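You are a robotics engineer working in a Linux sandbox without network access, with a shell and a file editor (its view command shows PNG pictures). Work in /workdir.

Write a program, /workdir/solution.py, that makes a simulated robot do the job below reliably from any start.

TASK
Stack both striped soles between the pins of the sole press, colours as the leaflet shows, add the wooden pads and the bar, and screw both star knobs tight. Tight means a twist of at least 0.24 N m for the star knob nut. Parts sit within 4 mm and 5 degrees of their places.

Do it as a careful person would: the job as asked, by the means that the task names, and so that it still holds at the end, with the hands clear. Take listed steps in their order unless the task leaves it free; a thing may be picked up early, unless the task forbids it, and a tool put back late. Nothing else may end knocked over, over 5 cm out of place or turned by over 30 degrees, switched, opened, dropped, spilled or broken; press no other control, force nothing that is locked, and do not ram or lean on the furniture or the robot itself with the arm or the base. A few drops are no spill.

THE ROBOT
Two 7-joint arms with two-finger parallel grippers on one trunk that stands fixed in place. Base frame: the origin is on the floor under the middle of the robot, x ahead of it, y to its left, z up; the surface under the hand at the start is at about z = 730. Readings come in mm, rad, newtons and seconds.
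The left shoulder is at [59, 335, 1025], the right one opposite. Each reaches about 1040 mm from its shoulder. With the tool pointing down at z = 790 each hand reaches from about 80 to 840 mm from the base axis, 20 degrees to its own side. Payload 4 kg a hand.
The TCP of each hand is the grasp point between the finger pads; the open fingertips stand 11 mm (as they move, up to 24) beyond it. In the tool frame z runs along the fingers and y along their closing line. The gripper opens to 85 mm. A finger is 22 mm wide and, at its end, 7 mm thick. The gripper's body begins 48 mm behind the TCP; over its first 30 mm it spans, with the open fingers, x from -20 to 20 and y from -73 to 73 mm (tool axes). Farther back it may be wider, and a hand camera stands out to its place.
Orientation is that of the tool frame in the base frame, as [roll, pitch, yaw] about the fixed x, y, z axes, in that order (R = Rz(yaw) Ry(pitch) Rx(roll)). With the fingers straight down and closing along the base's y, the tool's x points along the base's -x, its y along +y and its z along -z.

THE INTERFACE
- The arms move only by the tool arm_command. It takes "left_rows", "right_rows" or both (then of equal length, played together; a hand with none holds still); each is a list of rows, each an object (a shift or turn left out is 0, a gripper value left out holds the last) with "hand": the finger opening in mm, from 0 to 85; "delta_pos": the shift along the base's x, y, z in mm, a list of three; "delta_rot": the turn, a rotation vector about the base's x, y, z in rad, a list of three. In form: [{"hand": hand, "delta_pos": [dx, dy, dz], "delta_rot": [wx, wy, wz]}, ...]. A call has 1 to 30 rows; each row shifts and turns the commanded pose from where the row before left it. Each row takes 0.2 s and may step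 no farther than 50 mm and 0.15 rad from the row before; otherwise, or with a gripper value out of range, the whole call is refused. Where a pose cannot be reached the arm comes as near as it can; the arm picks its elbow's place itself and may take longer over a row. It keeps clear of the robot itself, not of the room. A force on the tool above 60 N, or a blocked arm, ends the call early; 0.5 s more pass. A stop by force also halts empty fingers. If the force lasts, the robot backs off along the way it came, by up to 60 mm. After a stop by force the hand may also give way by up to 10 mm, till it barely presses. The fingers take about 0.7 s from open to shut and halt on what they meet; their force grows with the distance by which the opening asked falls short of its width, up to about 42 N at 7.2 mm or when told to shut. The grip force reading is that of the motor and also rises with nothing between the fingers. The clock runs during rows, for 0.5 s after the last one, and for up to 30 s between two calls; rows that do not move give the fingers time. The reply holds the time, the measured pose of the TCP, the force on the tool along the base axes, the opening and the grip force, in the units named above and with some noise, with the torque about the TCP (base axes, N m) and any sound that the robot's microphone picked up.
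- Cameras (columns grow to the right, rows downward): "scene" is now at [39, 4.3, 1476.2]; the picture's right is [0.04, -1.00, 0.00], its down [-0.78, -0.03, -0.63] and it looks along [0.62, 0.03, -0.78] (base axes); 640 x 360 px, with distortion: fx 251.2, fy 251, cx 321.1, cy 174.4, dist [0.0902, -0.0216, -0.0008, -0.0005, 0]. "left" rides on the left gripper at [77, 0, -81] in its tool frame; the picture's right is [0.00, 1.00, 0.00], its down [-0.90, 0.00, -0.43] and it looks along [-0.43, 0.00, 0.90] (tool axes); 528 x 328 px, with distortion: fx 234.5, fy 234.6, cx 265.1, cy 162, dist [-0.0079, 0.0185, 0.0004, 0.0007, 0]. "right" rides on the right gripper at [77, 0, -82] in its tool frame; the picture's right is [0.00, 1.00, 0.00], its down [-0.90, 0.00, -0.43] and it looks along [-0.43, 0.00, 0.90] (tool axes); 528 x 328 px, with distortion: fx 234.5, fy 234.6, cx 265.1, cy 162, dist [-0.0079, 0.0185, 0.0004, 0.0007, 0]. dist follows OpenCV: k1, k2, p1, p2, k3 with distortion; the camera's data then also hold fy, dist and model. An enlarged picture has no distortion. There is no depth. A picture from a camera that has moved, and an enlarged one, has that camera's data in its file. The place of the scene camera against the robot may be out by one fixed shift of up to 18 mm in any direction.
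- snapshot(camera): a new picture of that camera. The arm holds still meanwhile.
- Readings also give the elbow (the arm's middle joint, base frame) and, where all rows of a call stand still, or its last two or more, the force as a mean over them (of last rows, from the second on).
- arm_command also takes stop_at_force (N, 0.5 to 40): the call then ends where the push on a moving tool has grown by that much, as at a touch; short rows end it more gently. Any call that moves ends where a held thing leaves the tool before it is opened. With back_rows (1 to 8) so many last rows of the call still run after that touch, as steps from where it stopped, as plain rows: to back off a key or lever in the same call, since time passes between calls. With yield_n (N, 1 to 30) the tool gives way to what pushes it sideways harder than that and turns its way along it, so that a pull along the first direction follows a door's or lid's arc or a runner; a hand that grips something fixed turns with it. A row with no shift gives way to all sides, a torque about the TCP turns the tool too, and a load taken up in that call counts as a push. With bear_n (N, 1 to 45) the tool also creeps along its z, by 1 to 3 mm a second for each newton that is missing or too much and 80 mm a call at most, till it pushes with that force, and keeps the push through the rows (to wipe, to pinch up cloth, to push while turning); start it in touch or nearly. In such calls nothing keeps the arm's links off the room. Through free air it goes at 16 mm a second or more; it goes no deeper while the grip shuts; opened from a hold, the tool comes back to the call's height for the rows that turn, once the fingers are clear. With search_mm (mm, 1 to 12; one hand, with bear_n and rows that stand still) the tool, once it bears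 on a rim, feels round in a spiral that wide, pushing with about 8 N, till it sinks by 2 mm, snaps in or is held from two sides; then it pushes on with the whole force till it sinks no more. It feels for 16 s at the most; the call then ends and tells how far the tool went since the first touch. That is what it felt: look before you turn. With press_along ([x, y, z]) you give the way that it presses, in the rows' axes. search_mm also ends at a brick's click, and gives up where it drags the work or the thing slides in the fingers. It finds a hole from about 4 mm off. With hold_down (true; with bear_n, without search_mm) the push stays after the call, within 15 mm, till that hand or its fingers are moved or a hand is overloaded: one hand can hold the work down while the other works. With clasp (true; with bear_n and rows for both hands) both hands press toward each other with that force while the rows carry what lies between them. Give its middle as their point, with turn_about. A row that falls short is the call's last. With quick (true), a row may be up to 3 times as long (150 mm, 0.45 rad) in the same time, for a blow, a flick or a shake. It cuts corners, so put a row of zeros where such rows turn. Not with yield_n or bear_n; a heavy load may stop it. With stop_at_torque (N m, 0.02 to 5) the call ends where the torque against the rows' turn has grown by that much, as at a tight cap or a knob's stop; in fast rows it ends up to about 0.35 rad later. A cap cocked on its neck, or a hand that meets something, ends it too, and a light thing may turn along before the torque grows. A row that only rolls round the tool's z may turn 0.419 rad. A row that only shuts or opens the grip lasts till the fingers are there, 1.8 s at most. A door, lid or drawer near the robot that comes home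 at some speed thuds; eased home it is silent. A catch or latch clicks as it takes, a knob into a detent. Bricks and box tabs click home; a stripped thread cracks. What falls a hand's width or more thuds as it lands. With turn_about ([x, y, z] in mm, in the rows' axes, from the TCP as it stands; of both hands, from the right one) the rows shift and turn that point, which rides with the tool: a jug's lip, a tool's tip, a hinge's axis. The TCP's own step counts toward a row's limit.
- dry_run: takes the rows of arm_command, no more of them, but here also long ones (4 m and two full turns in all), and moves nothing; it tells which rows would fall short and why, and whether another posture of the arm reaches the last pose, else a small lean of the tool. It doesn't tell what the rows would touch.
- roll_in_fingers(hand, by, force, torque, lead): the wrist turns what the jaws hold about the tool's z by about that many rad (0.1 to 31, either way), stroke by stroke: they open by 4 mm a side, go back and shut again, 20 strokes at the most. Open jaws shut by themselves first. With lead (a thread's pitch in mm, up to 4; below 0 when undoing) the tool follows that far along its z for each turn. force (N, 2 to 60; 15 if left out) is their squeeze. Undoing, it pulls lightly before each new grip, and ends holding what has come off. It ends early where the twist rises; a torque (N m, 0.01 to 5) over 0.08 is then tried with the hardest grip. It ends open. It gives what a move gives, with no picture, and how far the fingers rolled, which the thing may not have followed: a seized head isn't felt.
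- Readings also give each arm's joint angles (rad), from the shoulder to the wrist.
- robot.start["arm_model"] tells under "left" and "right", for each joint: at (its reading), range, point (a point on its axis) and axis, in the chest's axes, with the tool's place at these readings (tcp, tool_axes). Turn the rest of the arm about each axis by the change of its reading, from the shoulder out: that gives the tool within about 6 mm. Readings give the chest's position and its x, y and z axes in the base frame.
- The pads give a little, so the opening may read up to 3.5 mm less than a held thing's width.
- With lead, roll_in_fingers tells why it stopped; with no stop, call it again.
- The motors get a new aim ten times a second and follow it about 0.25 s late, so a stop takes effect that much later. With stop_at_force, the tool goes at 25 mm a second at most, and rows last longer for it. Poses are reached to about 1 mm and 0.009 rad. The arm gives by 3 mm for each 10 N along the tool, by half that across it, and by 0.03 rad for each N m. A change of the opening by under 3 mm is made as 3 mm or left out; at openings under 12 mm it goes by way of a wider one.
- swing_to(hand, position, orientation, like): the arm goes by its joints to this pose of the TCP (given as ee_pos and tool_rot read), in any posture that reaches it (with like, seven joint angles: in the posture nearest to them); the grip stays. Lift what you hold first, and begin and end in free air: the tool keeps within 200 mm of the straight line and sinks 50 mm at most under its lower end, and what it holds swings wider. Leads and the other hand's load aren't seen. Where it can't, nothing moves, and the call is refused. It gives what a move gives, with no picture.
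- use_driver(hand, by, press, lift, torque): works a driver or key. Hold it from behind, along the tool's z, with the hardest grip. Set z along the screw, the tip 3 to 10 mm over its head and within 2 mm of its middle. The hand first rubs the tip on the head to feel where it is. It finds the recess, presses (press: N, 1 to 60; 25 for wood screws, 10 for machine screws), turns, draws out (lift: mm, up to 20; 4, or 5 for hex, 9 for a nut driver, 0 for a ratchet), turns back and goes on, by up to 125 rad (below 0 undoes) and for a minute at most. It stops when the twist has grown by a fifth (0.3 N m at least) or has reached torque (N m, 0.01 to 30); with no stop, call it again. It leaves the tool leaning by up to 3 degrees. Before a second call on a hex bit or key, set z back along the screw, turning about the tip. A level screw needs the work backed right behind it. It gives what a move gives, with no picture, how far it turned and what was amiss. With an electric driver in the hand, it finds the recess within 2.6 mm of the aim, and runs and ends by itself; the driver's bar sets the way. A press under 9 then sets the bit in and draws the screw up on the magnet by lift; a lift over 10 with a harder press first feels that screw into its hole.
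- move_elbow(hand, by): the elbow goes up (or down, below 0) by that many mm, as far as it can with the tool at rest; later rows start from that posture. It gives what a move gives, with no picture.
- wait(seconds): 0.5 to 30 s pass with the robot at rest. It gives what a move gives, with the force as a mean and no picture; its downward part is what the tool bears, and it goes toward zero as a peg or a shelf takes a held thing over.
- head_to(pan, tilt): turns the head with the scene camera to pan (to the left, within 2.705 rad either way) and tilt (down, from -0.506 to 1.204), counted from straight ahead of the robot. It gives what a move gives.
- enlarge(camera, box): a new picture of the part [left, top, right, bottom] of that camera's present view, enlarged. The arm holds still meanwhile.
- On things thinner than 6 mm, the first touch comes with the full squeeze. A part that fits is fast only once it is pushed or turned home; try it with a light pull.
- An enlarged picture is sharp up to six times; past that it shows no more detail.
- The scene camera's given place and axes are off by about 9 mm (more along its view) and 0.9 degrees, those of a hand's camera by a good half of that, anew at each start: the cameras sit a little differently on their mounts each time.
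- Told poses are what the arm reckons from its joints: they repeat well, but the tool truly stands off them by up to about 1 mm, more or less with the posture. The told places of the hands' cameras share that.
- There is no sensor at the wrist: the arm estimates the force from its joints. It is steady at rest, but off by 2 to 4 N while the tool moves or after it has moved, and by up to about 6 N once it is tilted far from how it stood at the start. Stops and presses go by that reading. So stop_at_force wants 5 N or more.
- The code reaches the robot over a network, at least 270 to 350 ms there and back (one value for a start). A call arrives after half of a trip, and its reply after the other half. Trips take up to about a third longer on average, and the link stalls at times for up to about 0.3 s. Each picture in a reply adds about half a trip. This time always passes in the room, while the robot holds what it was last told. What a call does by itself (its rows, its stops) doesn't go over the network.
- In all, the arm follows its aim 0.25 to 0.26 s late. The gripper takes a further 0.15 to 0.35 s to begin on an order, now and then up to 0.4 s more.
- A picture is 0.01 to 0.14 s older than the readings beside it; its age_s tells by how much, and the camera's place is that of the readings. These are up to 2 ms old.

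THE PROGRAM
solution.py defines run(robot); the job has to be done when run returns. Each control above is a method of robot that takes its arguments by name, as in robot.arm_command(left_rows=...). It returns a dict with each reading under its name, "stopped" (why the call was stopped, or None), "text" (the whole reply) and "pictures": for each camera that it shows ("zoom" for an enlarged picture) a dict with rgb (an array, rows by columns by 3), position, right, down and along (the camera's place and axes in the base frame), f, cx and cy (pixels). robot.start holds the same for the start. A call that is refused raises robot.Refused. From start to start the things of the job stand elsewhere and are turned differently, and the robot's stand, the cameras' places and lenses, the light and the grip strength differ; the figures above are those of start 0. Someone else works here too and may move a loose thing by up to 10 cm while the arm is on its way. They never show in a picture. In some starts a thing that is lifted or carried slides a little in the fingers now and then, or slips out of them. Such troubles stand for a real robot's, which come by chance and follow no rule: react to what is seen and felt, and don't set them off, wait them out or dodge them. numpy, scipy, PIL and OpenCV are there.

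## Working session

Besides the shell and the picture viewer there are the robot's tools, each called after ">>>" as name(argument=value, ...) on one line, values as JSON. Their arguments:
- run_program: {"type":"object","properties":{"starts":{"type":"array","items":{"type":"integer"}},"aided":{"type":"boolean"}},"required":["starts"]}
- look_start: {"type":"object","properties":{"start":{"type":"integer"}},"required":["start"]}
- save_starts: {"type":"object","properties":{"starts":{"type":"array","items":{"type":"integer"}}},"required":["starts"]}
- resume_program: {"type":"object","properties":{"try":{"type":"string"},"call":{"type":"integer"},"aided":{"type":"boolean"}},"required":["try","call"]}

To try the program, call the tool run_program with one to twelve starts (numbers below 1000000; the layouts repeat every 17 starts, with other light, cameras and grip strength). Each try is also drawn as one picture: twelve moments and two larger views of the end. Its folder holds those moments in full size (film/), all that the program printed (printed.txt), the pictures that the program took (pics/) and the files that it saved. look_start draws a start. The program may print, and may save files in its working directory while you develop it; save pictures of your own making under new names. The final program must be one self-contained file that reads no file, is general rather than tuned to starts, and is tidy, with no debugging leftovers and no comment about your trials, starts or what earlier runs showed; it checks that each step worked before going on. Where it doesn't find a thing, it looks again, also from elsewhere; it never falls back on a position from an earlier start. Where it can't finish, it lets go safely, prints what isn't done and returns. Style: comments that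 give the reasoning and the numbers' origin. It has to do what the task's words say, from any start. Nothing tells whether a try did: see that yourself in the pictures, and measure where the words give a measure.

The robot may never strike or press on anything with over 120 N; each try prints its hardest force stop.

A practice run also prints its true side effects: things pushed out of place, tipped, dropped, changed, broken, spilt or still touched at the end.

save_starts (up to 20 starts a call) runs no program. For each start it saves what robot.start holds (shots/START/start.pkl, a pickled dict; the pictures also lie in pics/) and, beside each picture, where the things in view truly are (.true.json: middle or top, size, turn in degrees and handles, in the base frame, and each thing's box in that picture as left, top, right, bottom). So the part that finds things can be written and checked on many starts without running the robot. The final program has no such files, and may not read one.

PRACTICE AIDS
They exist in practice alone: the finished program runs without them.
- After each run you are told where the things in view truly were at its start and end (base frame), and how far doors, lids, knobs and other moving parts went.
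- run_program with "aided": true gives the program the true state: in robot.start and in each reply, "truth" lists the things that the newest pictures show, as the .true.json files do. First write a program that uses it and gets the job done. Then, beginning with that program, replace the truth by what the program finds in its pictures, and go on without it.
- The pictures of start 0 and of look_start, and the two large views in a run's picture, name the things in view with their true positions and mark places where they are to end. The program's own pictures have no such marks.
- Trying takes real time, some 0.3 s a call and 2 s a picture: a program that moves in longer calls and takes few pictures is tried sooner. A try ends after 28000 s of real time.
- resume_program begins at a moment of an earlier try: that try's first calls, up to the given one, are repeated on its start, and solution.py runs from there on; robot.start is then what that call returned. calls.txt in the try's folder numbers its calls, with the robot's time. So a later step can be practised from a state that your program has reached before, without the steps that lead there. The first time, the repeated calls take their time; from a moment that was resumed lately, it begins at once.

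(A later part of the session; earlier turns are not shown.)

```bash
cd /workdir && cat dev/b_vision.py
```

```text
# --------------------------------------------------------------------------------- pictures

def camera_pose(picture):
    pose = shift(*picture["position"])
    axes = np.c_[picture["right"], picture["down"], picture["along"]]
    pose[:3, :3] = Rotation.from_matrix(axes).as_matrix()
    return pose


def enlarged(robot, camera, pose, points):
    """A new picture, as much enlarged as still shows the points to the camera at that pose."""
    lens = robot.start["pictures"][camera]
    size = np.array(lens["rgb"].shape[1::-1], float)
    local = apply(inverse(pose), points)
    uv = np.clip(local[:, :2] / np.maximum(local[:, 2:], 1.0) * lens["f"] + [lens["cx"], lens["cy"]], 0, size)
    half = size / 2 * max(*(np.ptp(uv, axis=0) / size), 1 / 6)  # past six times there is no more detail
    middle = np.clip((uv.min(0) + uv.max(0)) / 2, half, size - half)
    box = np.round(np.r_[middle - half, middle + half]).tolist()
    return robot.enlarge(camera=camera, box=box)["pictures"]["zoom"]


def around(thing, pose, margin):
    """The corners of a box round the thing."""
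    x, y = np.abs(thing.edges[:, :2]).max(0) + margin
    return apply(pose, corners_of((-x, -y, -thing.height), (x, y, 0)))


def sample(image, uv):
    uv = uv.astype(np.float32)
    return cv2.remap(image, uv[..., 0], uv[..., 1], cv2.INTER_LINEAR, borderMode=cv2.BORDER_REPLICATE)


def greys(rgb):
    """The unsaturated, not too dark pixels: mostly the table."""
    pixels = rgb.reshape(-1, 3)
    chosen = (pixels.min(1) > 0.75 * pixels.max(1)) & (pixels.max(1) > 60)
    return pixels[chosen] if chosen.any() else pixels


def colour_cast(picture):
    grey = greys(cv2.GaussianBlur(picture["rgb"].astype(np.float32), (0, 0), 2))
    return np.median(grey / grey.mean(1, keepdims=True), 0)


class View:
    """An undistorted picture, the camera's pose, and the pixels that the own fingers hide."""

    def __init__(self, picture, pose, cast, blockers=()):
        self.rgb = (picture["rgb"] / cast).astype(np.float32)
        self.pose, self.f = pose, picture["f"]
        self.centre = np.array([picture["cx"], picture["cy"]])
        self.smooth = cv2.GaussianBlur(self.rgb, (0, 0), 1.0)
        self.slope_v, self.slope_u = np.gradient(self.smooth, axis=(0, 1))
        self.grain = np.median(np.linalg.norm(self.slope_u, axis=2))
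        # The table's brightness lies between these; floor, shadows and white things are grey too.
        self.table = np.percentile(greys(self.smooth).max(1), (50, 85))
        self.free = np.zeros(self.rgb.shape[:2], np.float32)
        self.free[3:-3, 3:-3] = 1
        for corners in blockers:
            cv2.fillConvexPoly(self.free, cv2.convexHull(self.project(corners).astype(np.int32)), 0)

    def local(self, points):
        return (points - self.pose[:3, 3]) @ self.pose[:3, :3]

    def project(self, points):
        local = self.local(points)
        return local[..., :2] / np.maximum(local[..., 2:], 1.0) * self.f + self.centre

    def pixel_size(self, points):
        return np.maximum(self.local(points)[..., 2], 1.0) / self.f

    def sees(self, uv):
        return sample(self.free, uv.reshape(len(uv), -1, 2)).reshape(uv.shape[:-1]) > 0.99


def colour_mask(rgb, colour, table):
    """Which pixels have the colour; `table` is the range of the table's brightness in that picture."""
    hue, saturation, value = cv2.split(cv2.cvtColor(rgb, cv2.COLOR_RGB2HSV))
    if colour == "hole":  # a dark spot of some 10 mm, in a top view with 2 mm pixels
        return value < 0.8 * cv2.morphologyEx(value, cv2.MORPH_CLOSE, np.ones((8, 8), np.uint8))
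    brownish = (12 < hue) & (hue < 39)
    # Orange and wood share their hue; their saturations are about 0.77 and 0.55.
    return {"black": (saturation < 0.3) & (value < 0.65 * table[1]),
            "white": (saturation < 0.17) & (value > 0.9 * table[0]),
            "grey": saturation < 0.25,
            "blue": (195 < hue) & (hue < 235) & (saturation > 0.4),
            "yellow": (40 < hue) & (hue < 70) & (saturation > 0.35),
            "orange": brownish & (saturation > 0.665),
            "wood": brownish & (0.35 < saturation) & (saturation <= 0.665),
            "green": (95 < hue) & (hue < 185) & (saturation > 0.09)}[colour]


# --------------------------------------------------------------------- fitting an outline

Edges = namedtuple("Edges", "points target normal pixel wall painted found")
Fit = namedtuple("Fit", "thing pose support")


def find_edges(view, edges, pose, reach):
    """Seeks the picture's edge within `reach` mm of each visible point of the outline."""
    points, outward = edges[:, POINT], edges[:, OUTWARD]
    uv = view.project(apply(pose, points))
    along = view.project(apply(pose, points + 0.1 * np.cross([0, 0, 1], outward))) - uv
    along /= np.linalg.norm(along, axis=1, keepdims=True) + 1e-9
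    normal = np.c_[-along[:, 1], along[:, 0]]
    pixel = view.pixel_size(apply(pose, points))
    # A side wall that faces the camera has two edges. Far apart, each is sought by itself; close
    # together, the one that is found may be either.
    foot = points - edges[:, [WALL]] * [0, 0, 1]
    wall = np.maximum(((view.project(apply(pose, foot)) - uv) * normal).sum(1), 0) * pixel
    apart = wall > 2 * reach + 3 * pixel
    wall[apart] = 0
    points = np.r_[points, foot[apart]]
    rows = np.r_[np.arange(len(edges)), np.flatnonzero(apart)]
    uv = view.project(apply(pose, points)) + (normal * (wall / pixel / 2)[:, None])[rows]
    span = ((reach + wall / 2) / pixel + 1.5)[rows]
    seen = view.sees(uv) & view.sees(uv - normal[rows] * span[:, None])
    if not seen.any():
        return None
    points, rows, uv, span = points[seen], rows[seen], uv[seen], span[seen]
    along, normal, painted = along[rows], normal[rows], edges[rows, PAINTED] > 0

    offsets = np.linspace(-1, 1, 41) * span[:, None]
    line = uv[:, None] + normal[:, None] * offsets[..., None]
    slope = 0
    for aside in (-2, 0, 2):  # a mean along the edge, against the grain
        at = line + aside * along[:, None]
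        slope += (sample(view.slope_u, at) * normal[:, None, [0]]
                  + sample(view.slope_v, at) * normal[:, None, [1]]) / 3
    brightness = sample(view.smooth, line).min(2)
    ridge = (brightness - brightness.min(1, keepdims=True)) / 3
    strength = np.where(painted[:, None], ridge, np.linalg.norm(slope, axis=2))
    before, middle, after = strength[:, :-2], strength[:, 1:-1], strength[:, 2:]
    # The faces are plain, so the first clear edge from the inside is the thing's own; later ones
    # belong to its shadow or to what lies behind it.
    least = np.maximum(np.where(painted, 0.9, 0.35) * strength.max(1), 2.0 * view.grain)
    peaks = (middle > before) & (middle >= after) & (middle > least[:, None])
    first = np.arange(len(rows)), peaks.argmax(1)
    bend = np.minimum(before[first] - 2 * middle[first] + after[first], -1e-6)
    between = np.clip((before[first] - after[first]) / (2 * bend), -1, 1)
    offset = offsets[:, 1:-1][first] + between * span / 20
    target = uv + normal * offset[:, None]
    return Edges(points, target, normal, pixel[rows], wall[rows], painted, peaks.any(1) & view.sees(target))


def edge_misses(view, found, pose):
    """How far (mm) each edge lies outside the outline, and how a step of the pose changes that."""
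    world = apply(pose, found.points)
    local = view.local(world)
    misses = ((found.target - view.project(world)) * found.normal).sum(1) * found.pixel
    misses -= found.wall * (misses > found.wall / 2)
    depthwise = -(found.normal * local[:, :2]).sum(1) / local[:, 2]
    by_shift = np.c_[found.normal, depthwise] @ view.pose[:3, :3].T @ pose[:3, :3]
    # Blur and glare make all edges of a thing seem a little further out or in: the last column.
    return misses, np.c_[by_shift, np.cross(found.points, by_shift), found.pixel * ~found.painted]


def shows_colour(view, thing, pose):
    """Whether most of the thing's top, as far as it is in view, has its colour."""
    spots = [spot for spot in thing.spots if spot[2] != "hole"]
    if not spots:
        return True
    uv = view.project(apply(pose, [(x, y, 0) for x, y, _ in spots]))
    right = colour_mask(sample(view.smooth, uv[:, None]), spots[0][2], view.table)[:, 0]
    seen = view.sees(uv)
    return 2 * (right & seen).sum() >= seen.sum()


def fit(views, thing, guess, spread, reach=6.0, locked=(0, 0, 0)):
    """Refines a pose. `spread` is how far the guess may be off: (xy, z, tilt, yaw).

    `locked` is an axis of the thing about which it cannot have turned. The support is the share
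    of the visible outline that has an edge where it should.
    """
    xy, z, tilt, yaw = spread
    stiffness = np.diag(1 / np.array([xy, xy, z, tilt, tilt, yaw, 0.15]) ** 2)
    stiffness[3:6, 3:6] += np.outer(locked, locked) / 0.001 ** 2
    pose, swell = guess, 0.0
    for reach in np.r_[np.geomspace(reach, 1.0, 5), 1.0]:
        edges = [(view, found) for view in views if (found := find_edges(view, thing.edges, pose, reach))]
        if sum(len(found.points) for _, found in edges) < len(thing.edges) / 4:
            return Fit(thing, guess, 0.0)
        found = Edges(*map(np.concatenate, zip(*(found for _, found in edges))))
        tolerance = np.sqrt((reach / 3) ** 2 + (0.5 * found.pixel) ** 2 + (found.wall / 3) ** 2)
        for _ in range(4):
            misses, slopes = map(np.concatenate, zip(*(edge_misses(*each, pose) for each in edges)))
            misses -= swell * slopes[:, 6]
            weights = found.found / (tolerance ** 2 * (1 + (misses / tolerance) ** 2) ** 2)
            step = np.linalg.solve(
                slopes.T * weights @ slopes + stiffness,
                slopes.T * weights @ misses - stiffness @ np.r_[difference(guess, pose), swell])
            pose, swell = stepped(pose, step[:6]), swell + step[6]
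    support = np.mean(found.found & (abs(misses) < 1.5 * tolerance))
    return Fit(thing, pose, support * shows_colour(views[0], thing, pose))


# -------------------------------------------------------------------- searching a picture

def search(view, thing, plane, radius, count=4):
    """Poses, best first, at which the thing may lie with its top in the plane, near its origin."""
    step = 2.0
    size = int(np.abs(thing.edges[:, :2]).max() * 1.25 / step) + 2
    half = int(radius / step) + size
    ticks = np.arange(-half, half + 1) * step
    grid = apply(plane, np.stack(np.meshgrid(ticks, ticks, [0], indexing="ij"), -1)[:, :, 0])
    uv = view.project(grid)
    seen = view.sees(uv)
    if not seen.any():
        return []
    blur = max(0.4 * step / np.median(view.pixel_size(grid)[seen]), 0.6)
    top = sample(cv2.GaussianBlur(view.rgb, (0, 0), blur), uv)
    masks = {colour: cv2.dilate((colour_mask(top, colour, view.table) & seen).astype(np.uint8), np.ones((3, 3)))
             for *_, colour in thing.spots}
    # Edge directions as doubled angles, so that light-on-dark and dark-on-light count alike, and
    # with their strength capped, so that a faint outline beats a few strong stray lines.
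    slope_x, slope_y = np.gradient(np.log(top + 20), axis=(0, 1))
    field = ((slope_x + 1j * slope_y) ** 2).sum(2) * seen
    field /= abs(field) + 0.003
    field = cv2.GaussianBlur(np.dstack([field.real, field.imag]).astype(np.float32), (0, 0), 1.0)

    best = np.zeros((2 * (half - size) + 1,) * 2, np.float32)
    best_yaw = best.copy()
    for yaw in np.arange(-thing.period / 2, thing.period / 2, min(3.0 / (size * step), 0.1) * 1.6):
        facing = turn(z=yaw)
        cells = np.round(apply(facing, thing.edges[:, POINT])[:, :2] / step).astype(int) + size
        outward = apply(facing, thing.edges[:, OUTWARD])
        doubled = (outward[:, 0] + 1j * outward[:, 1]) ** 2 / len(cells)
        template = np.zeros((2 * size + 1, 2 * size + 1, 2), np.float32)
        np.add.at(template, tuple(cells.T), np.c_[doubled.real, doubled.imag])
        right_colour = 0.0
        for x, y, colour in thing.spots:
            i, j = np.round(apply(facing, [x, y, 0])[:2] / step).astype(int) + size
            right_colour += masks[colour][i:i + len(best), j:j + len(best)] / len(thing.spots)
        score = cv2.matchTemplate(field, template, cv2.TM_CCORR) * right_colour ** 2 * (right_colour > 0.55)
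        best_yaw[score > best] = yaw
        best = np.maximum(best, score)

    poses = []
    while len(poses) < count and best.max() > 0.12:
        i, j = np.unravel_index(best.argmax(), best.shape)
        poses.append(plane @ shift(ticks[i + size], ticks[j + size]) @ turn(z=best_yaw[i, j]))
        best[max(i - 6, 0):i + 7, max(j - 6, 0):j + 7] = 0
    return poses


# On a thing, 80 % and more of the outline has an edge; on shadows, slats or its mirror image, 55 %.
CLEAR_SUPPORT, GOOD_SUPPORT = 0.8, 0.68
PRESS_SUPPORT = 0.55  # its pins and studs hide a part of its lines; a wrong fit has 35 %
NOTHING = Fit(None, None, 0.0)


def best_of(fits):
    return max(fits, key=lambda found: found.support, default=NOTHING)


def seek(view, things, planes, radius, spread):
    """The best fit of one of the things about one of the planes; a clear one ends the search."""
    best = NOTHING
    for plane in planes:
        best = best_of([best] + [fit([view], thing, pose, spread)
                                 for thing in things for pose in search(view, thing, plane, radius)])
        if best.support >= CLEAR_SUPPORT:
            break
    return best
```

```bash
cd /workdir && cat dev/c_arm.py
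```

```text
# ------------------------------------------------------------------------------------- arms

class Setback(Exception):
    """A step did not work; it can be begun anew after another look."""


class Failure(Exception):
    """The job cannot be finished."""


DOWN = turn(x=np.pi)  # fingers down, the camera on the side of +x
SHOULDER = np.array([59.0, 335.0, 1025.0])
WRIST_BEHIND_TCP = 309.5  # from the arm model, as is the stretched arm's 735 mm to the wrist
WRIST_REACH = 724.0
WRIST_TURN = 2.8  # the last joint ends at 3.05
# Elbow up and the last joint near its middle; the left arm's joints count as the right one's mirrored.
PARK_JOINTS = [-0.4, 0.2, -0.1, 1.8, 0.0, 1.1, 0.0]
# The hand as boxes, measured in the hand camera's pictures. A finger and its links: the half width
# along x, from and to how far outward of the pad's face, from and to how far back from the tip.
FINGER = ((11, 0, 7.5, 0, 38), (8, 7, 14, 18, 40), (12, 0, 34, 38, 50), (12, 0, 46, 50, 90), (20, -5, 15, 47, 80))
PALM = ((-24, -37, -90), (24, 37, -47))
WIDE = 70.0  # an opening that shows the camera all of a knob between the fingers
HAND_CAMERA = ((49, -28, -110), (105, 28, -54))  # round a 42 mm cube that stands askew


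def hand_pose(position, lean_x, lean_y, heading):
    return shift(*position) @ turn(lean_x, lean_y) @ turn(z=heading) @ DOWN


def attitude(pose):
    """The counterpart of hand_pose: the hand's lean about the base's x and y, and its heading."""
    x, y, z = pose[:3, 2]
    lean = np.array([y, -x]) / np.sinc(np.arccos(np.clip(-z, -1, 1)) / np.pi)
    return np.r_[lean, yaw_of(turn(*-lean) @ pose)]


def fingertip(gap):
    """How far the tips stand beyond the TCP: they swing on links, from 11 mm open to 24 mm shut."""
    return np.sqrt(57.15 ** 2 - (gap / 2 - 4.9) ** 2) - 32.4


def gripper_boxes(gap):
    """The fingers and the palm in the tool frame, each box as its lowest and its highest corner."""
    tip = fingertip(gap)
    return [np.sort([(-half_width, side * (gap / 2 + inner), tip - front),
                     (half_width, side * (gap / 2 + outer), tip - back)], axis=0)
            for side in (1, -1) for half_width, inner, outer, front, back in FINGER] + [np.array(PALM)]


def hand_boxes(gap):
    return gripper_boxes(gap) + [np.array(HAND_CAMERA)]


def columns(tops):
    """Points, 5 mm apart, all the way from the tops down to the table."""
    points = np.vstack([tops - [0, 0, depth] for depth in np.arange(0, tops[:, 2].max() - TABLE_Z, 5)])
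    return points[points[:, 2] > TABLE_Z]


def clearance(boxes, tool, points, asides=(0.0,)):
    """How close the hand's boxes come to the points, for each shift of it along the closing line."""
    local = apply(inverse(tool), points)
    least = np.full(len(asides), np.inf)
    for low, high in boxes:
        near = local[((low - 10 < local) & (local < high + 10)).all(1)]
        near = near - np.outer(asides, [0, 1, 0])[:, None]
        gaps = np.linalg.norm(near - np.clip(near, low, high), axis=2)
        least = np.minimum(least, gaps.min(1, initial=np.inf))
    return least


def most_room(boxes, tool, points):
    """The room round the hand and its pose, moved off centre if it has less than 4 mm.

    The bar may lie only 10 mm from the plate, and a finger is 7.5 mm thick.
    """
    asides = np.linspace(-5, 5, 21)
    rooms = clearance(boxes, tool, points, asides)
    best = np.argmax(np.minimum(rooms, 4) - 0.01 * abs(asides))
    return rooms[best], tool @ shift(y=asides[best])


class Arm:
    """One arm with its camera, and where the press stands as this arm reckons."""

    def __init__(self, robot, side):
        self.robot, self.side, self.name = robot, side, SIDES[side]
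        self.shoulder = SHOULDER * [1, side, 1]
        self.reading = robot.start
        self.pose = self.told_pose()
        picture = robot.start["pictures"][self.name]
        self.cast = colour_cast(picture)
        self.mount = self.told_mount = inverse(self.pose) @ camera_pose(picture)
        self.press = None
        self.parked = False

    def told_pose(self):
        pose = shift(*self.reading[self.name + "_ee_pos"])
        pose[:3, :3] = Rotation.from_euler("xyz", self.reading[self.name + "_tool_rot"]).as_matrix()
        return pose

    @property
    def gap(self):
        return self.reading[self.name + "_finger_gap"]

    @property
    def joints(self):
        return np.array(self.reading[self.name + "_joint angles"])

    @property
    def twist(self):
        """The torque against a clockwise turn, seen from above."""
        return self.reading[self.name + "_ft_torque"][2]

    @property
    def squeezes(self):
        return self.reading[self.name + "_finger_force"] > 1.5

    def holds(self, thing):
        """Foam may leave the gap that was asked for, as does air; the grip force tells them apart."""
        handle = thing.handle
        return self.squeezes and (handle.shut or handle.width) - 4 < self.gap < handle.width + 4

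    def to_wrist(self, pose):
        return apply(pose, [0, 0, -WRIST_BEHIND_TCP]) - self.shoulder

    def bearing(self, pose):
        x, y, _ = self.to_wrist(pose)
        return np.arctan2(y, x)

    def wrist_turn(self, pose):
        """About the last joint's angle: the hand's heading against that of the arm."""
        return wrapped(attitude(pose)[2] - self.bearing(pose))

    def reaches(self, pose):
        return np.linalg.norm(self.to_wrist(pose)) < WRIST_REACH and abs(self.wrist_turn(pose)) < WRIST_TURN

    def drawn_in(self, pose):
        """The pose, shifted toward the shoulder if it would stretch the arm out."""
        x, y, z = self.to_wrist(pose)
        excess = max(1 - np.sqrt((WRIST_REACH + 4) ** 2 - z ** 2) / np.hypot(x, y), 0)
        return shift(-excess * x, -excess * y) @ pose

    def rows_to(self, goal, step):
        """A straight way with gentle ends, turning the way round that the wrist allows."""
        start = self.pose
        change = attitude(goal) - attitude(start)
        wound = -self.side * self.joints[6]  # tells on which side of half a turn the wrist stands
        wound += wrapped(self.wrist_turn(start) - wound)
        change[2] = self.wrist_turn(goal) - wound + self.bearing(goal) - self.bearing(start)
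        length = max(distance(start, goal) / step, np.linalg.norm(change) / 0.13)
        count = int(length) + 3 if length > 1 else 1
        speeds = np.minimum(np.minimum(np.arange(count), np.arange(count)[::-1]) + 1, 3)
        way = [start] + [self.drawn_in(hand_pose((start + share * (goal - start))[:3, 3],
                                                 *attitude(start) + share * change))
                         for share in np.cumsum(speeds) / speeds.sum()]
        return [{"delta_pos": (after - before)[:3, 3].tolist(),
                 "delta_rot": rotvec(after @ inverse(before)).tolist()} for before, after in zip(way, way[1:])]

    def command(self, rows, **options):
        """Returns why the rows were stopped, or None."""
        self.parked = False
        for first in range(0, len(rows), 30):
            self.reading = self.robot.arm_command(**{self.name + "_rows": rows[first:first + 30]}, **options)
            if self.reading["stopped"]:
                break
        self.pose = self.told_pose()
        return self.reading["stopped"]

    def move(self, goal, step=42.0, opening=None):
        """Through free air, with at most `step` mm in a row."""
        rows = self.rows_to(goal, step)
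        if opening is not None:
            rows[0]["hand"] = opening
        stopped = self.command(rows)
        if stopped or distance(self.pose, goal) > 5:
            raise Setback(f"the {self.name} arm did not arrive ({stopped or 'out of reach'})")
        self.pose = goal

    def feel(self, goal, force=8.0, step=3.0):
        """Slowly, stopping at a touch; returns how many mm were left to go then.

        The force reading is off by up to 4 N on the move, so 8 N is a touch for sure. The stop
        comes 0.25 s late, which at 3 mm a row adds about 12 N.
        """
        if self.command(self.rows_to(goal, step), stop_at_force=force):
            return distance(self.pose, goal)
        self.pose = goal
        return 0.0

    def grip(self, opening):
        self.command([{"hand": opening}])

    def roll(self, depth, squeeze, torque):
        """Screws a knob down by so many mm, or till the twist rises; returns the mm that were made."""
        per_rad = STUD_PITCH / (2 * np.pi)
        self.reading = self.robot.roll_in_fingers(
            hand=self.name, by=min(depth / per_rad, 31), lead=STUD_PITCH, force=squeeze, torque=torque)
        self.pose, self.parked = self.told_pose(), False
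        return self.reading["fingers rolled"] * per_rad

    def wrench(self, angle):
        """One clockwise stroke with the hardest grip; returns the highest twist on its way.

        Slipping jaws bite more and less as the lobes pass, hence four readings. These hold up to
        0.3 N m of the joints' own friction, which is what remains when the fingers open.
        """
        self.grip(0)
        count, twists = int(abs(angle) / 0.4) + 1, []
        for _ in range(4):
            self.command([{"delta_rot": [0.0, 0.0, -angle / 4 / count]}] * count)
            twists.append(self.twist)
        self.grip(WIDE)
        return max(twists) - self.twist

    def rise(self, z):
        if self.pose[2, 3] < z:
            self.command(self.rows_to(self.drawn_in(raised(self.pose, z - self.pose[2, 3])), 20.0))

    def park(self):
        """Beside the work, where the arm hides nothing from the scene camera."""
        if self.parked:
            return
        goal = hand_pose((380, self.side * 500, 990), 0, 0, self.side * 0.4)
        self.rise(TABLE_Z + 130)
        if abs(self.joints - PARK_JOINTS)[[0, 2, 4]].max() > 1.3:  # a posture that rows would not undo
            self.swing(goal)
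        self.move(goal)
        self.parked = True

    def swing(self, goal):
        try:
            self.reading = self.robot.swing_to(
                hand=self.name, position=goal[:3, 3].tolist(), like=PARK_JOINTS,
                orientation=Rotation.from_matrix(goal[:3, :3]).as_euler("xyz").tolist())
            self.pose = self.told_pose()
        except self.robot.Refused:
            print(f"The {self.name} arm keeps its posture.")

    def fingers(self):
        """The corners of the boxes that make up the gripper."""
        return [apply(self.pose, corners_of(*box)) for box in gripper_boxes(self.gap)]

    def look(self, points, blockers=()):
        picture = enlarged(self.robot, self.name, self.pose @ self.mount, points)
        # The camera's told place is steadier than the TCP's reading.
        self.pose = camera_pose(picture) @ inverse(self.told_mount)
        return View(picture, self.pose @ self.mount, self.cast, self.fingers() + list(blockers))

    def viewpoint(self, point, away, heading=0.0, sideways=0.0, inward=0.0):
        """A pose with the point in the picture's middle, leaning inward as far as the reach needs."""
        x, y, _ = point - self.shoulder
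        for lean in np.arange(inward, 1.0, 0.05):
            facing = turn(z=np.arctan2(y, x)) @ turn(sideways, -lean, 0) @ turn(z=heading) @ DOWN
            # The fingers stand in the picture's lower half: aim a little below the point.
            pose = shift(*point - apply(facing @ self.mount, [0, -0.12 * away, away])) @ facing
            if self.reaches(pose):
                return pose
        raise Setback(f"the {self.name} arm cannot look at {np.round(point)}")

    def calibrate(self, press):
        """Finds the camera's true mount and the press from views with the hand turned and tilted.

        The mount is off by up to 7 mm. That error turns with the hand, while the press stands
        still; the turns show it sideways, the tilts along the hand.
        """
        views = ((0, 0, 0), (1.5, 0, 0), (0.5, 0.5, 0), (-0.5, -0.5, 0), (-1.5, 0, 0), (0, 0, 0.6))
        told_mounts, sightings = [], []
        for heading, sideways, inward in views:
            self.move(self.viewpoint(press[:3, 3], 235, heading, sideways, inward), opening=85)
            told = self.told_pose()
            view = self.look(around(PRESS, press, 35))
            told_mounts.append(difference(self.told_mount, inverse(told) @ self.pose @ self.told_mount))
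            found = seek(view, [PRESS], [press], 40, (8, 8, 0.03, 0.05))
            if found.support >= PRESS_SUPPORT:
                press = levelled(found.pose)
                sightings.append((view.pose @ inverse(self.mount) @ self.told_mount, inverse(view.pose) @ found.pose))
        if len(sightings) < len(views) - 1:
            raise Setback(f"the {self.name} camera does not make out the press")
        press[2, 3] = TABLE_Z + PLATE_HEIGHT

        def misfit(steps):
            # Weights: the scatter of one view, the mount's told error, and a level press on the table.
            errors = [difference(stepped(press, steps[6:]), stepped(camera, steps[:6]) @ seen)
                      / [0.3, 0.3, 0.5, 0.004, 0.004, 0.002] for camera, seen in sightings]
            return np.r_[np.ravel(errors), steps / [5, 5, 5, 0.01, 0.01, 0.01, 50, 50, 1, 0.002, 0.002, 1]]

        steps = least_squares(misfit, np.zeros(12), loss="soft_l1", x_scale=([1] * 3 + [0.005] * 3) * 2).x
        self.told_mount = stepped(self.told_mount, np.median(told_mounts, 0))
        self.mount, self.press = stepped(self.told_mount, steps[:6]), stepped(press, steps[6:])
        self.pose = self.told_pose()
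```

```bash
cd /workdir && sed -n 1,330p dev/d_job.py
```

```text
# -------------------------------------------------------------------------------- the job

TRAVEL_HEIGHT = STUD_HEIGHT + 18  # over the plate, for the fingertips and what they carry
MEETING_HEIGHT = 280.0  # over the plate, for a handover: a leaning hand and its load reach 180 mm down
ATTEMPTS = 8
SLACK = 1.7  # what is left between a knob and the bar at first: a turn, and the threads' difference
STROKE, STROKES = KNOB.period / 2, 16  # each stroke takes a lobe past one of the jaws
# How far a guess may be off, as (xy, z, tilt, yaw), for a thing that lies flat at a known height,
# that lies about so, that has fallen, and that is held.
FLAT, LYING = (6.0, 0.03, 0.0005, 0.1), (6.0, 6.0, 0.1, 0.1)
FALLEN, HELD = (8.0, 15.0, 0.25, 0.15), (4.0, 3.0, 0.1, 0.05)


@dataclass(eq=False)
class Part:
    name: str
    postures: tuple  # the things that it may look like; the first is the right way up
    side: int  # the side of the press that it belongs to; 0 for the middle
    seat: np.ndarray  # its final pose in the press's frame
    entry: float  # the height over the plate at which it meets its pins or studs
    thing: Thing = None  # the posture in which it was last seen
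    pose: np.ndarray = None  # and where
    lost: bool = True  # whether it has to be sought anew
    arm: Arm = None  # the arm that put it in
    tried: tuple = ()  # the holds that it has been taken with
    done: bool = False

    def note(self, found):
        if found.support >= GOOD_SUPPORT:
            self.thing, self.pose, self.lost = found.thing, found.pose, False


# hold: the tool's pose in the thing's frame; roll: what the pick adds; seat: as that arm reckons.
Grip = namedtuple("Grip", "arm hold roll seat")
# What a hand has taken, where that lay, and how it is held.
Load = namedtuple("Load", "arm part home hold")


def parts_in_order():
    parts, top = [], 0.0
    for colour in COLOURS + ("wood",):
        top += PAD_HEIGHT if colour == "wood" else LAYER_HEIGHT
        for side, word in SIDES.items():
            postures = sole_part(side, colour)
            parts.append(Part(f"{word} {postures[0].name}", postures, side, shift(0, side * SOLE_Y, top), PIN_HEIGHT))
    top += BAR_HEIGHT
    parts.append(Part("bar", (BAR, BAR_ON_SIDE), 0, shift(z=top), STUD_HEIGHT))
    top += KNOB_HEIGHT
    return parts + [Part(f"{word} knob", (KNOB, OVERTURNED_KNOB), side, shift(0, side * STUD_Y, top), STUD_HEIGHT)
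                    for side, word in SIDES.items()]


def opening_for(thing):
    """6 mm to spare at each finger: enough for the aim, and clear of the things next to it."""
    return thing.handle.width + 12


def alike(thing):
    """The turns about its own axis that leave the thing as it was."""
    return [turn(z=angle) for angle in np.arange(0, 2 * np.pi - 0.01, thing.period)]


def turned_like(thing, pose, other):
    """Of the poses that look alike, the one that is turned most nearly as the other."""
    return min((pose @ same for same in alike(thing)), key=lambda each: np.linalg.norm(difference(other, each)[3:]))


def apart(thing, a, b):
    """The greatest distance of a point of the thing between two poses: sideways, and in height."""
    steps = apply(turned_like(thing, a, b), thing.edges[:, POINT]) - apply(b, thing.edges[:, POINT])
    sideways = steps.mean(0, keepdims=True) if thing.name == "knob" else steps  # its turn is of no account
    return np.linalg.norm(sideways[:, :2], axis=1).max(), abs(steps[:, 2]).max()


def holds(thing):
    """Every way to hold the thing, as (cost, hold, roll); upright and in the middle costs nothing."""
    handle = thing.handle
    tip, open_tip = fingertip(handle.shut or handle.width), fingertip(opening_for(thing))
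    for flip, lean, roll, offset in product((0, np.pi), handle.leans, handle.rolls, handle.offsets):
        # The lowest corner of the tips stays at the handle's depth, however the hand is tilted.
        lift = 11 * np.sin(abs(lean)) + max(
            (opening_for(thing) / 2 + 7.5) * np.sin(abs(roll)) - (tip - open_tip), 0)
        tips = handle.place @ turn(z=flip) @ shift(offset, 0, lift)
        hold = tips @ DOWN @ turn(y=lean) @ shift(z=-tip)
        yield 4 * abs(lean) + 25 * abs(roll) + abs(offset) / 20, hold, tips @ turn(x=roll) @ inverse(tips)


class Job:
    def __init__(self, robot):
        self.robot = robot
        self.arms = [Arm(robot, side) for side in SIDES]
        self.parts = parts_in_order()
        self.scene_cast = colour_cast(robot.start["pictures"]["scene"])
        self.scene_camera = None  # in the press's frame
        self.press = None
        self.load = None

    def park(self, but=None):
        for arm in self.arms:
            if arm is not but:
                arm.park()

    def over(self, tool, z):
        """The tool's pose, raised so that what is at height z under it clears the studs."""
        return raised(tool, max(self.press[2, 3] + TRAVEL_HEIGHT - z, 15))

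    # ---- finding

    def scene(self, camera, points):
        return View(enlarged(self.robot, "scene", camera, points), camera, self.scene_cast)

    def find_press(self):
        """Finds the press with the scene camera, and then places all three cameras by it."""
        self.park()
        z = TABLE_Z + PLATE_HEIGHT
        for pan in (0.0, 0.4, -0.4):
            self.robot.head_to(pan=pan, tilt=0.9)
            camera = camera_pose(self.robot.snapshot(camera="scene")["pictures"]["scene"])
            middle = turn(z=pan) @ shift(610, 0, z)
            view = self.scene(camera, apply(middle, list(product((-210, 210), (-300, 300), [0]))))
            found = seek(view, [PRESS], [middle], 250, (8, 8, 0.015, 0.1))
            if found.support:  # seen so obliquely, the plate's front edge misleads; its white lines do not
                view = self.scene(camera, around(PRESS, found.pose, 25))
                found = fit([view], PRESS_LINES, found.pose, (8, 15, 0.015, 0.05))
            if found.support >= GOOD_SUPPORT:
                break
        else:
            raise Setback("the press is not in view")
        self.scene_camera = inverse(found.pose) @ camera
        for arm in self.arms:
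            arm.calibrate(shift(*found.pose[:2, 3], z) @ turn(z=yaw_of(found.pose)))
            arm.park()
        self.press = self.arms[0].press

    def twins(self, part):
        """A box round the other side's part: overturned, the one looks just like the other."""
        return [around(other.thing, other.pose, 0) for other in self.parts
                if not other.lost and other.thing.name == part.postures[0].name and other is not part]

    def survey(self, parts):
        """Looks for the parts with the scene camera: each on its own side first, then everywhere."""
        self.park()
        camera, pictures = self.press @ self.scene_camera, {}
        for part in parts:
            thing = part.postures[0]
            home = 0 if thing is KNOB else part.side
            for area in sorted((0, 1, -1), key=lambda area: abs(area - home)):
                middle = self.press @ shift(y=area * 320)  # the rests stand about so far aside
                if area not in pictures:
                    corners = apply(middle, list(product((-290, 290), (-270, 270), [0])))
                    pictures[area] = enlarged(self.robot, "scene", camera, corners)
                view = View(pictures[area], camera, self.scene_cast, self.twins(part))
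                top = raised(middle, thing.height - (0 if area else PLATE_HEIGHT))
                part.note(seek(view, [thing], [top], 280, (6.0, 4.0, 0.03, 0.1)))
                if not part.lost:
                    break

    def overlook(self, part, point):
        """Looks for the part round a point with a hand camera; it may lie askew on other things."""
        arm = self.arms[0 if point[1] > 0 else 1]
        self.park(but=arm)
        ground = shift(point[0], point[1], self.press[2, 3])
        arm.move(arm.viewpoint(ground[:3, 3], 270), opening=85)
        view = arm.look(apply(ground, list(product((-180, 180), (-180, 180), [0]))), self.twins(part))
        level = [raised(ground, part.postures[0].height + z) for z in (-6, 18, 42)]
        askew = [raised(ground, 25) @ turn(tilt * np.cos(way), tilt * np.sin(way))
                 for tilt in (0.3, 0.6) for way in np.arange(6) * np.pi / 3]
        part.note(seek(view, part.postures, level + askew, 130, FALLEN))

    def find(self, part):
        """Round the place where it was last, then from the head, then all over the table."""
        if part.pose is not None:
            self.overlook(part, part.pose[:3, 3])
        if part.lost:
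            self.survey([part])
        for y, x in product((0, 200, -200, 400, -400), (-110, 90)):
            if part.lost:
                self.overlook(part, apply(self.press, [x, y, 0]))
        if part.lost:
            raise Failure(f"the {part.name} is nowhere to be seen")

    def look_at(self, arm, part, radius):
        """Updates the pose of a part under the hand; returns how far it is from where it was."""
        thing, guess = part.thing, part.pose
        view = arm.look(around(thing, guess, radius), self.twins(part))
        # On the slats, which are as high as the plate, or on the table.
        heights = [arm.press[2, 3] + thing.height - drop for drop in (0, PLATE_HEIGHT)]
        found = fit([view], thing, guess, LYING)
        if found.support < CLEAR_SUPPORT:
            planes = [guess] + [shift(*guess[:2, 3], z) for z in heights]
            found = best_of([found, seek(view, [thing], planes, radius, LYING)])
        if found.support < GOOD_SUPPORT:
            part.lost = True
            raise Setback("it is not where it was")
        found = fit([view], thing, turned_like(thing, found.pose, guess), LYING, reach=2.5)
        # One picture gives the height only to a few mm; if the part lies flat, the surface gives it.
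        z = min(heights + [(arm.press @ part.seat)[2, 3]], key=lambda z: abs(found.pose[2, 3] - z))
        level = raised(levelled(found.pose), z - found.pose[2, 3])
        if apart(thing, found.pose, level)[1] < 10:
            flat = fit([view], thing, level, FLAT, reach=3)
            if flat.support >= max(found.support - 0.12, GOOD_SUPPORT):
                found = flat
        part.pose = found.pose
        return max(apart(thing, part.pose, guess))

    # ---- picking

    def grips(self, part, arms):
        """Every arm and hold that reach both the part and its seat, as (cost, grip)."""
        thing = part.thing
        for arm, (cost, hold, roll), same in product(arms, holds(thing), alike(thing)):
            grip = Grip(arm, same @ hold, same @ roll @ same.T, None)
            pick = part.pose @ grip.roll @ grip.hold
            if not arm.reaches(pick):
                continue
            cost += 0.3 * abs(arm.wrist_turn(pick)) + sum(np.allclose(grip.hold, earlier) for earlier in part.tried)
            if thing.righting is not None:  # the other arm will take it over and put it in
                yield cost + (arm.side == part.side), grip
                continue
            for seat in (arm.press @ part.seat @ other for other in alike(thing)):
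                place = self.over(seat @ grip.hold, seat[2, 3] - thing.height)
                if arm.reaches(place):
                    yield cost + 0.3 * abs(arm.wrist_turn(place)) + (arm.side == -part.side), grip._replace(seat=seat)

    def obstacles(self, press, near):
        """Points on the press and on the parts, as far as they are within a hand's reach of `near`."""
        tops = np.vstack([apply(press, press_tops())] + [
            apply(part.pose, part.thing.edges[::2, POINT]) for part in self.parts if not part.lost])
        return columns(tops[np.linalg.norm((tops - near[:3, 3])[:, :2], axis=1) < 150])

    def choose_grip(self, part, arms, at_part):
        """The cheapest grip, counting in what it lacks of 5 mm of room round the open hand."""
        at_seat = self.obstacles(self.press, self.press @ part.seat)
        boxes = hand_boxes(opening_for(part.thing))
        best, least = None, np.inf
        for cost, grip in sorted(self.grips(part, arms), key=lambda option: option[0]):
            if cost >= least:
                break
            room = most_room(boxes, part.pose @ grip.roll @ grip.hold, at_part)[0]
            if grip.seat is not None:
                room = min(room, clearance(boxes, grip.seat @ grip.hold, at_seat)[0])
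            cost += 0.25 * max(5 - room, 0) ** 2 + 10 * (room < 0.5)
            if cost < least:
                best, least = grip, cost
        if best is None:
            part.lost = True
            raise Setback("it lies out of reach")
        return best

    def approach(self, part):
        """Brings a hand over the part, until a look confirms the pose that the grip was chosen for."""
        for allowed in (5, 10, 10, 10):
            grip = self.choose_grip(part, self.arms, self.obstacles(self.press, part.pose))
            self.park(but=grip.arm)
            above = self.over(part.pose @ grip.roll @ grip.hold, part.pose[2, 3] - part.thing.height)
            grip.arm.move(grip.arm.drawn_in(above), opening=opening_for(part.thing))
            if self.look_at(grip.arm, part, 110) < allowed and grip.arm.reaches(part.pose @ grip.roll @ grip.hold):
                return grip
        raise Setback("it does not lie still")

    @staticmethod
    def reach_round(arm, goal, height):
        """Lowers the open fingers round a thing; after a touch, once more a little to each side."""
        for aside in (0.0, 1.2, -1.2):
            aim = goal @ shift(y=aside)
            if aside:
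                arm.move(raised(aim, height + 5))
            short = arm.feel(aim)
            if short <= 3:
                if short:  # the tips stand on what the thing lies on, and shutting pushes them out further
                    arm.move(raised(arm.pose, 2))
                return
        raise Setback("the fingers met something")

    def pick(self, part, grip):
        arm, thing = grip.arm, part.thing
        arm.move(raised(part.pose @ grip.roll @ grip.hold, thing.height + 14), step=20)
        if self.look_at(arm, part, 25) > 8:
            raise Setback("it has moved")
        _, goal = most_room(hand_boxes(opening_for(thing)), part.pose @ grip.roll @ grip.hold,
                            self.obstacles(arm.press, part.pose))
        self.reach_round(arm, goal, thing.height)
        arm.grip(thing.handle.shut)
        home = goal @ inverse(grip.hold)  # it gives way to the shutting fingers
        self.load = Load(arm, part, home, inverse(home) @ arm.pose)
        self.check_held()
        if arm.feel(raised(arm.pose, 12), force=20):
            raise Setback("it does not come along")
        arm.move(arm.drawn_in(self.over(arm.pose, part.pose[2, 3] - thing.height + 12)), step=20)
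        self.check_held()

    def check_held(self):
        if not self.load.arm.holds(self.load.part.thing):
            raise Setback("the fingers do not hold it")

    # ---- placing

    def look_in_hand(self, hold):
        """Fits the held part, which may have slid from that hold; returns the fit and the new hold."""
        self.check_held()
        arm, part = self.load.arm, self.load.part
        thing = squeezed(part.thing, arm.gap)._replace(spots=[])  # on edge, white is shaded to grey
        views = [arm.look(around(thing, arm.pose @ inverse(hold), 15))]
        guess = arm.pose @ inverse(hold)
        if thing.name == "bar":  # its ends are out of the hand camera's view
            views.append(self.scene(arm.press @ self.scene_camera, around(thing, guess, 30)))
        # Between flat pads a thing can slide and tip about the closing line, but not roll. Only the
        # bar may stay askew there, when a rolled hand has taken it.
        locked = np.cross(hold[:3, 1], [0, 0, 1]) * (thing.name != "bar")
        found = fit(views, thing, guess, HELD, locked=locked)
        if found.support < CLEAR_SUPPORT:
            tips = arm.pose @ shift(z=fingertip(arm.gap))
            slides = [tips @ shift(x, 0, z) @ turn(y=pitch) @ inverse(tips) @ guess
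                      for x, z, pitch in product((-10, 0, 10), (0, 5), np.linspace(-0.3, 0.3, 5))]
            others = best_of(fit(views, thing, slid, HELD, locked=locked) for slid in slides)
            if others.support > found.support + 0.08:
                found = others
        pose = fit(views, thing, found.pose, HELD, reach=2.5, locked=locked).pose
        return found._replace(pose=pose), inverse(pose) @ arm.pose

    def see_load(self):
        """Brings the load's hold up to date; returns the pose of what is held."""
        found, hold = self.look_in_hand(self.load.hold)
        if found.support < GOOD_SUPPORT:
            raise Setback("it cannot be made out in the fingers")
        self.load = self.load._replace(hold=hold)
        return found.pose

    def turn_over(self, part):
        """Passes a tumbled part to the other hand, which takes it by its top; returns that grip."""
```

```bash
cd /workdir && sed -n 330,600p dev/d_job.py
```

```text
        """Passes a tumbled part to the other hand, which takes it by its top; returns that grip."""
        giver, thing, righting = self.load.arm, part.postures[0], part.thing.righting
        taker = self.arms[giver is self.arms[0]]
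        # The part's top faces the taker. The giver points down if it can, else it has its camera up.
        meeting = self.press @ shift(-40, 0, MEETING_HEIGHT) @ turn(x=-taker.side * np.pi / 2)
        offers = [meeting @ turn(z=roll) @ inverse(righting) @ self.load.hold for roll in np.arange(0, 2 * np.pi, 0.1)]
        giver.move(max(offers, key=lambda offer: offer[2, 0] - 3 * offer[2, 2]), step=25)
        offered = replace(part, thing=thing, pose=self.see_load() @ righting)
        grip = self.choose_grip(offered, [taker], np.vstack(giver.fingers()))
        goal = offered.pose @ grip.hold @ shift(z=1.5)  # the two arms' errors add up: rather too deep
        taker.move(goal @ shift(z=-45), opening=opening_for(thing))
        if taker.feel(goal) <= 3:
            taker.grip(thing.handle.shut)
        empty = taker
        if taker.holds(thing):
            empty, part.thing, part.arm = giver, thing, taker
            self.load = Load(taker, part, grip.seat, inverse(offered.pose) @ taker.pose)
        empty.grip(85)
        empty.move(empty.pose @ shift(z=-150), step=25)
        empty.park()
        if empty is taker:
            raise Setback("the other hand does not get hold of it")
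        self.see_load()
        return grip

    def line_up(self, part, grip):
        """Brings the held part to 5 mm over its pins or studs; returns how it is held."""
        arm, seat = grip.arm, grip.seat
        bottom = seat[2, 3] - part.thing.height
        arm.move(self.over(seat @ self.load.hold, bottom), step=25)
        hover = raised(seat, arm.press[2, 3] + part.entry + 5 - bottom)
        for attempt in range(7):
            pose, hold = self.see_load(), self.load.hold
            aside, height = apart(part.thing, pose, hover)
            # The joints stick by half a millimetre; the tapers and chamfers catch 1.6 mm and more.
            if aside < 0.7 + 0.15 * attempt and height < 2.5:
                return hold
            if aside > 3 or tilt_of(pose) > 0.05:  # set it right before it goes lower
                arm.move(self.over(seat @ hold, bottom), step=15)
            arm.feel(hover @ hold, step=5)
        raise Setback("it cannot be lined up")

    def place(self, part, grip):
        arm, seat = grip.arm, grip.seat
        hold = self.line_up(part, grip)
        # If the fingertips reach below the part, they land first; it then drops that little.
        tips = corners_of((-11, -arm.gap / 2, 0), (11, arm.gap / 2, fingertip(arm.gap)))
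        below = -part.thing.height - apply(hold, tips)[:, 2].min()
        arm.feel(raised(seat, max(below + 0.5, 0)) @ hold)
        # Foam that catches on a pin turns in the fingers with too little force to be felt.
        caught = arm.press[2, 3] + part.entry - (seat[2, 3] - part.thing.height)
        found, _ = self.look_in_hand(hold)
        if found.support >= GOOD_SUPPORT and apart(part.thing, found.pose, seat)[1] > 0.7 * caught:
            raise Setback("it does not go down")
        self.let_go(arm, part.thing)
        arm.move(self.over(arm.pose, seat[2, 3] - part.thing.height + 45), step=20)
        part.pose = seat
        self.look_at(arm, part, 25)
        if not self.is_seated(arm, part):
            raise Setback("it does not sit in its place")

    def let_go(self, arm, thing):
        arm.grip(opening_for(thing))
        self.load = None
        arm.feel(raised(arm.pose, 20), force=15, step=5)

    @staticmethod
    def is_seated(arm, part):
        aside, height = apart(part.thing, part.pose, arm.press @ part.seat)
        return part.thing.righting is None and aside < 3 and height < 4  # the task allows 4 mm

    # ---- the knobs

    def set_on_stud(self, part, grip):
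        arm, on_thread = grip.arm, raised(grip.seat, THREAD_LENGTH)
        hold = self.line_up(part, grip)
        if arm.feel(on_thread @ hold, step=2) > 3:  # it stands on the stud's rim
            arm.command([{}] * 3, bear_n=10, search_mm=4)
        arm.command([{}] * 3, bear_n=6)
        if max(apart(KNOB, self.look_in_hand(hold)[0].pose, on_thread)) > 4.5:
            raise Setback("it does not go onto the stud")
        part.pose, self.load = on_thread, None

    def knob_grip(self, part, heading=0.0):
        """The tool's pose round a knob on its stud, with the wrist so far from its middle."""
        position = apply(part.pose @ KNOB.handle.place, [0, 0, fingertip(KNOB.handle.width)])
        return hand_pose(position, 0, 0, part.arm.bearing(hand_pose(position, 0, 0, 0)) + heading)

    def reach_knob(self, part):
        arm, grip = part.arm, self.knob_grip(part)
        if distance(arm.pose, grip) > 5:
            self.park(but=arm)
            if arm.squeezes:
                arm.grip(opening_for(KNOB))
            arm.move(raised(grip, 40), opening=opening_for(KNOB))
            if arm.feel(grip) > 3:
                raise Setback("the fingers met something")

    @staticmethod
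    def see_knob(part):
        seat = part.arm.press @ part.seat
        view = part.arm.look(around(KNOB, part.pose, 20))
        found = seek(view, [KNOB], [seat, raised(seat, THREAD_LENGTH)], 10, LYING)
        if found.support < GOOD_SUPPORT:
            raise Setback("it cannot be made out on its stud")
        return found.pose

    def leave_knob(self, part):
        """Lets go and looks; returns how far the knob stands over its place."""
        arm = part.arm
        arm.grip(WIDE)
        arm.feel(raised(arm.pose, 20), force=15, step=5)
        height = (self.see_knob(part) - arm.press @ part.seat)[2, 3]
        arm.rise(arm.pose[2, 3] + 40)
        return height

    def spin(self, part, height, squeeze, torque):
        """Spins a knob down to that height over its place, or till it meets that torque.

        The reading's scatter ends a call now and then, too. So the knob has met something only
        when two calls in a row have got no further.
        """
        seat, stalls = part.arm.press @ part.seat, 0
        for _ in range(16):  # a call makes about two turns
            depth = part.pose[2, 3] - seat[2, 3] - height
            if depth < 0.05 or stalls == 2:
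                break
            self.reach_knob(part)
            made = part.arm.roll(depth, squeeze, torque)
            part.pose = raised(part.pose, -made)
            stalls = stalls + 1 if made < 0.03 else 0

    def run_down(self, part):
        """Screws a knob down to about a turn over the bar, and no further.

        The studs stand outside the pads: a knob that goes on by itself levers the other end of
        the bar up by eight times as much, over the thread that the other knob needs.
        """
        self.spin(part, SLACK, squeeze=15, torque=0.4)
        height = self.leave_knob(part)
        if height > SLACK + 3:  # the picture gives it to 2 mm
            part.pose = raised(part.arm.press @ part.seat, height - 2)
            raise Setback("it has not gone down the thread")

    def snug(self, part, ease):
        """Spins a knob till it touches the bar, with a squeeze that slips there, and eases it by that angle."""
        self.spin(part, -SLACK, squeeze=6, torque=0.07)
        part.pose = part.arm.press @ part.seat
        if ease:
            part.arm.move(self.knob_grip(part, -ease / 2), opening=WIDE)
            part.arm.wrench(-ease)
        if abs(self.leave_knob(part)) > 4:
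            raise Setback("it does not stand on the bar")

    def tighten(self, part):
        """Twists a knob till the jaws slip on it; returns whether it turned at all.

        The wrist feels alike whether the jaws slip or the knob drags on the bar; the pictures
        tell them apart, to 0.01 rad. The twist is read to 0.05 N m.
        """
        arm, start = part.arm, self.knob_grip(part, STROKE / 2)
        self.reach_knob(part)
        arm.move(start, opening=WIDE)
        yaw, moved = yaw_of(self.see_knob(part)), False
        for _ in range(STROKES):
            twist = arm.wrench(STROKE)
            arm.move(start)
            before, yaw = yaw, yaw_of(self.see_knob(part))
            if STROKE / 2 + wrapped(before - yaw - STROKE / 2, KNOB.period) > 0.05:
                moved = True
            elif twist > TIGHT + 0.05:
                break
        else:
            raise Setback("it does not get tight")
        if abs(self.leave_knob(part)) > 4:
            raise Setback("it is not in its place")
        print(f"The {part.name} holds a twist of {twist:.2f} N m.")
        return moved

    # ---- the whole

    def put_back(self):
        """Lays what a hand holds where it came from, and notes where the part is to be sought."""
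        arm, part, home, hold = self.load
        back = raised(home, 1) @ hold
        if arm.holds(part.thing) and distance(arm.pose, back) > 3:
            stuck = arm.feel(self.over(arm.pose, arm.pose[2, 3] - fingertip(arm.gap)), force=25, step=5)
            if not stuck and not arm.command(arm.rows_to(raised(back, arm.pose[2, 3] - back[2, 3]), 25)):
                arm.feel(back, step=4)
        part.pose, part.lost = arm.pose @ inverse(hold), distance(arm.pose, back) > 15
        self.let_go(arm, part.thing)

    def recover(self):
        """Empties both hands and takes them up."""
        if self.load:
            self.put_back()
        for arm in self.arms:
            if arm.squeezes:
                arm.grip(min(arm.gap + 12, 85))
            arm.rise(TABLE_Z + PLATE_HEIGHT + TRAVEL_HEIGHT + 25)

    def put_in(self, part):
        if part.lost:
            self.find(part)
        grip = self.approach(part)
        part.arm, part.tried = grip.arm, part.tried + (grip.hold,)
        if part.thing is not KNOB and self.is_seated(grip.arm, part):  # it has fallen into its place
            return
        self.pick(part, grip)
        if part.thing.righting is not None:
            grip = self.turn_over(part)
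        if part.thing is KNOB:
            self.set_on_stud(part, grip)
        else:
            self.place(part, grip)

    def persist(self, name, step, *arguments):
        for _ in range(ATTEMPTS):
            try:
                return step(*arguments)
            except Setback as setback:
                print(f"The {name}: {setback}.")
                self.recover()
        raise Failure(f"the {name} failed {ATTEMPTS} times")

    def add(self, part):
        self.persist(part.name, self.put_in, part)
        if part.thing is KNOB:
            self.persist(part.name, self.run_down, part)
        else:
            part.done = True

    def do(self):
        self.persist("press", self.find_press)
        self.persist("survey", self.survey, self.parts)
        for part in self.parts:
            self.add(part)
        # The first knob to touch lifts the bar's far end up to the other one. Eased by a quarter
        # turn, it lets that end down on its pad again, and the bar is clamped level.
        left, right = self.parts[-2:]
        self.persist(left.name, self.snug, left, np.pi / 2)
        self.persist(right.name, self.snug, right, 0.0)
        # Each knob changes the load on the other one: take turns till one is found tight as it is.
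        for knob, other in ((left, right), (right, left)) * 3:
            knob.done = False
            moved = self.persist(knob.name, self.tighten, knob)
            knob.done = True
            if other.done and not moved:
                break


def run(robot):
    job = Job(robot)
    try:
        job.do()
    except (Failure, Setback, robot.Refused) as reason:
        print(f"Stopped: {reason}.")
    try:
        job.recover()
        job.park()
    except (Setback, robot.Refused) as reason:
        print(f"The hands are not parked: {reason}.")
    print("Not done:", ", ".join(part.name for part in job.parts if not part.done) or "nothing")
```

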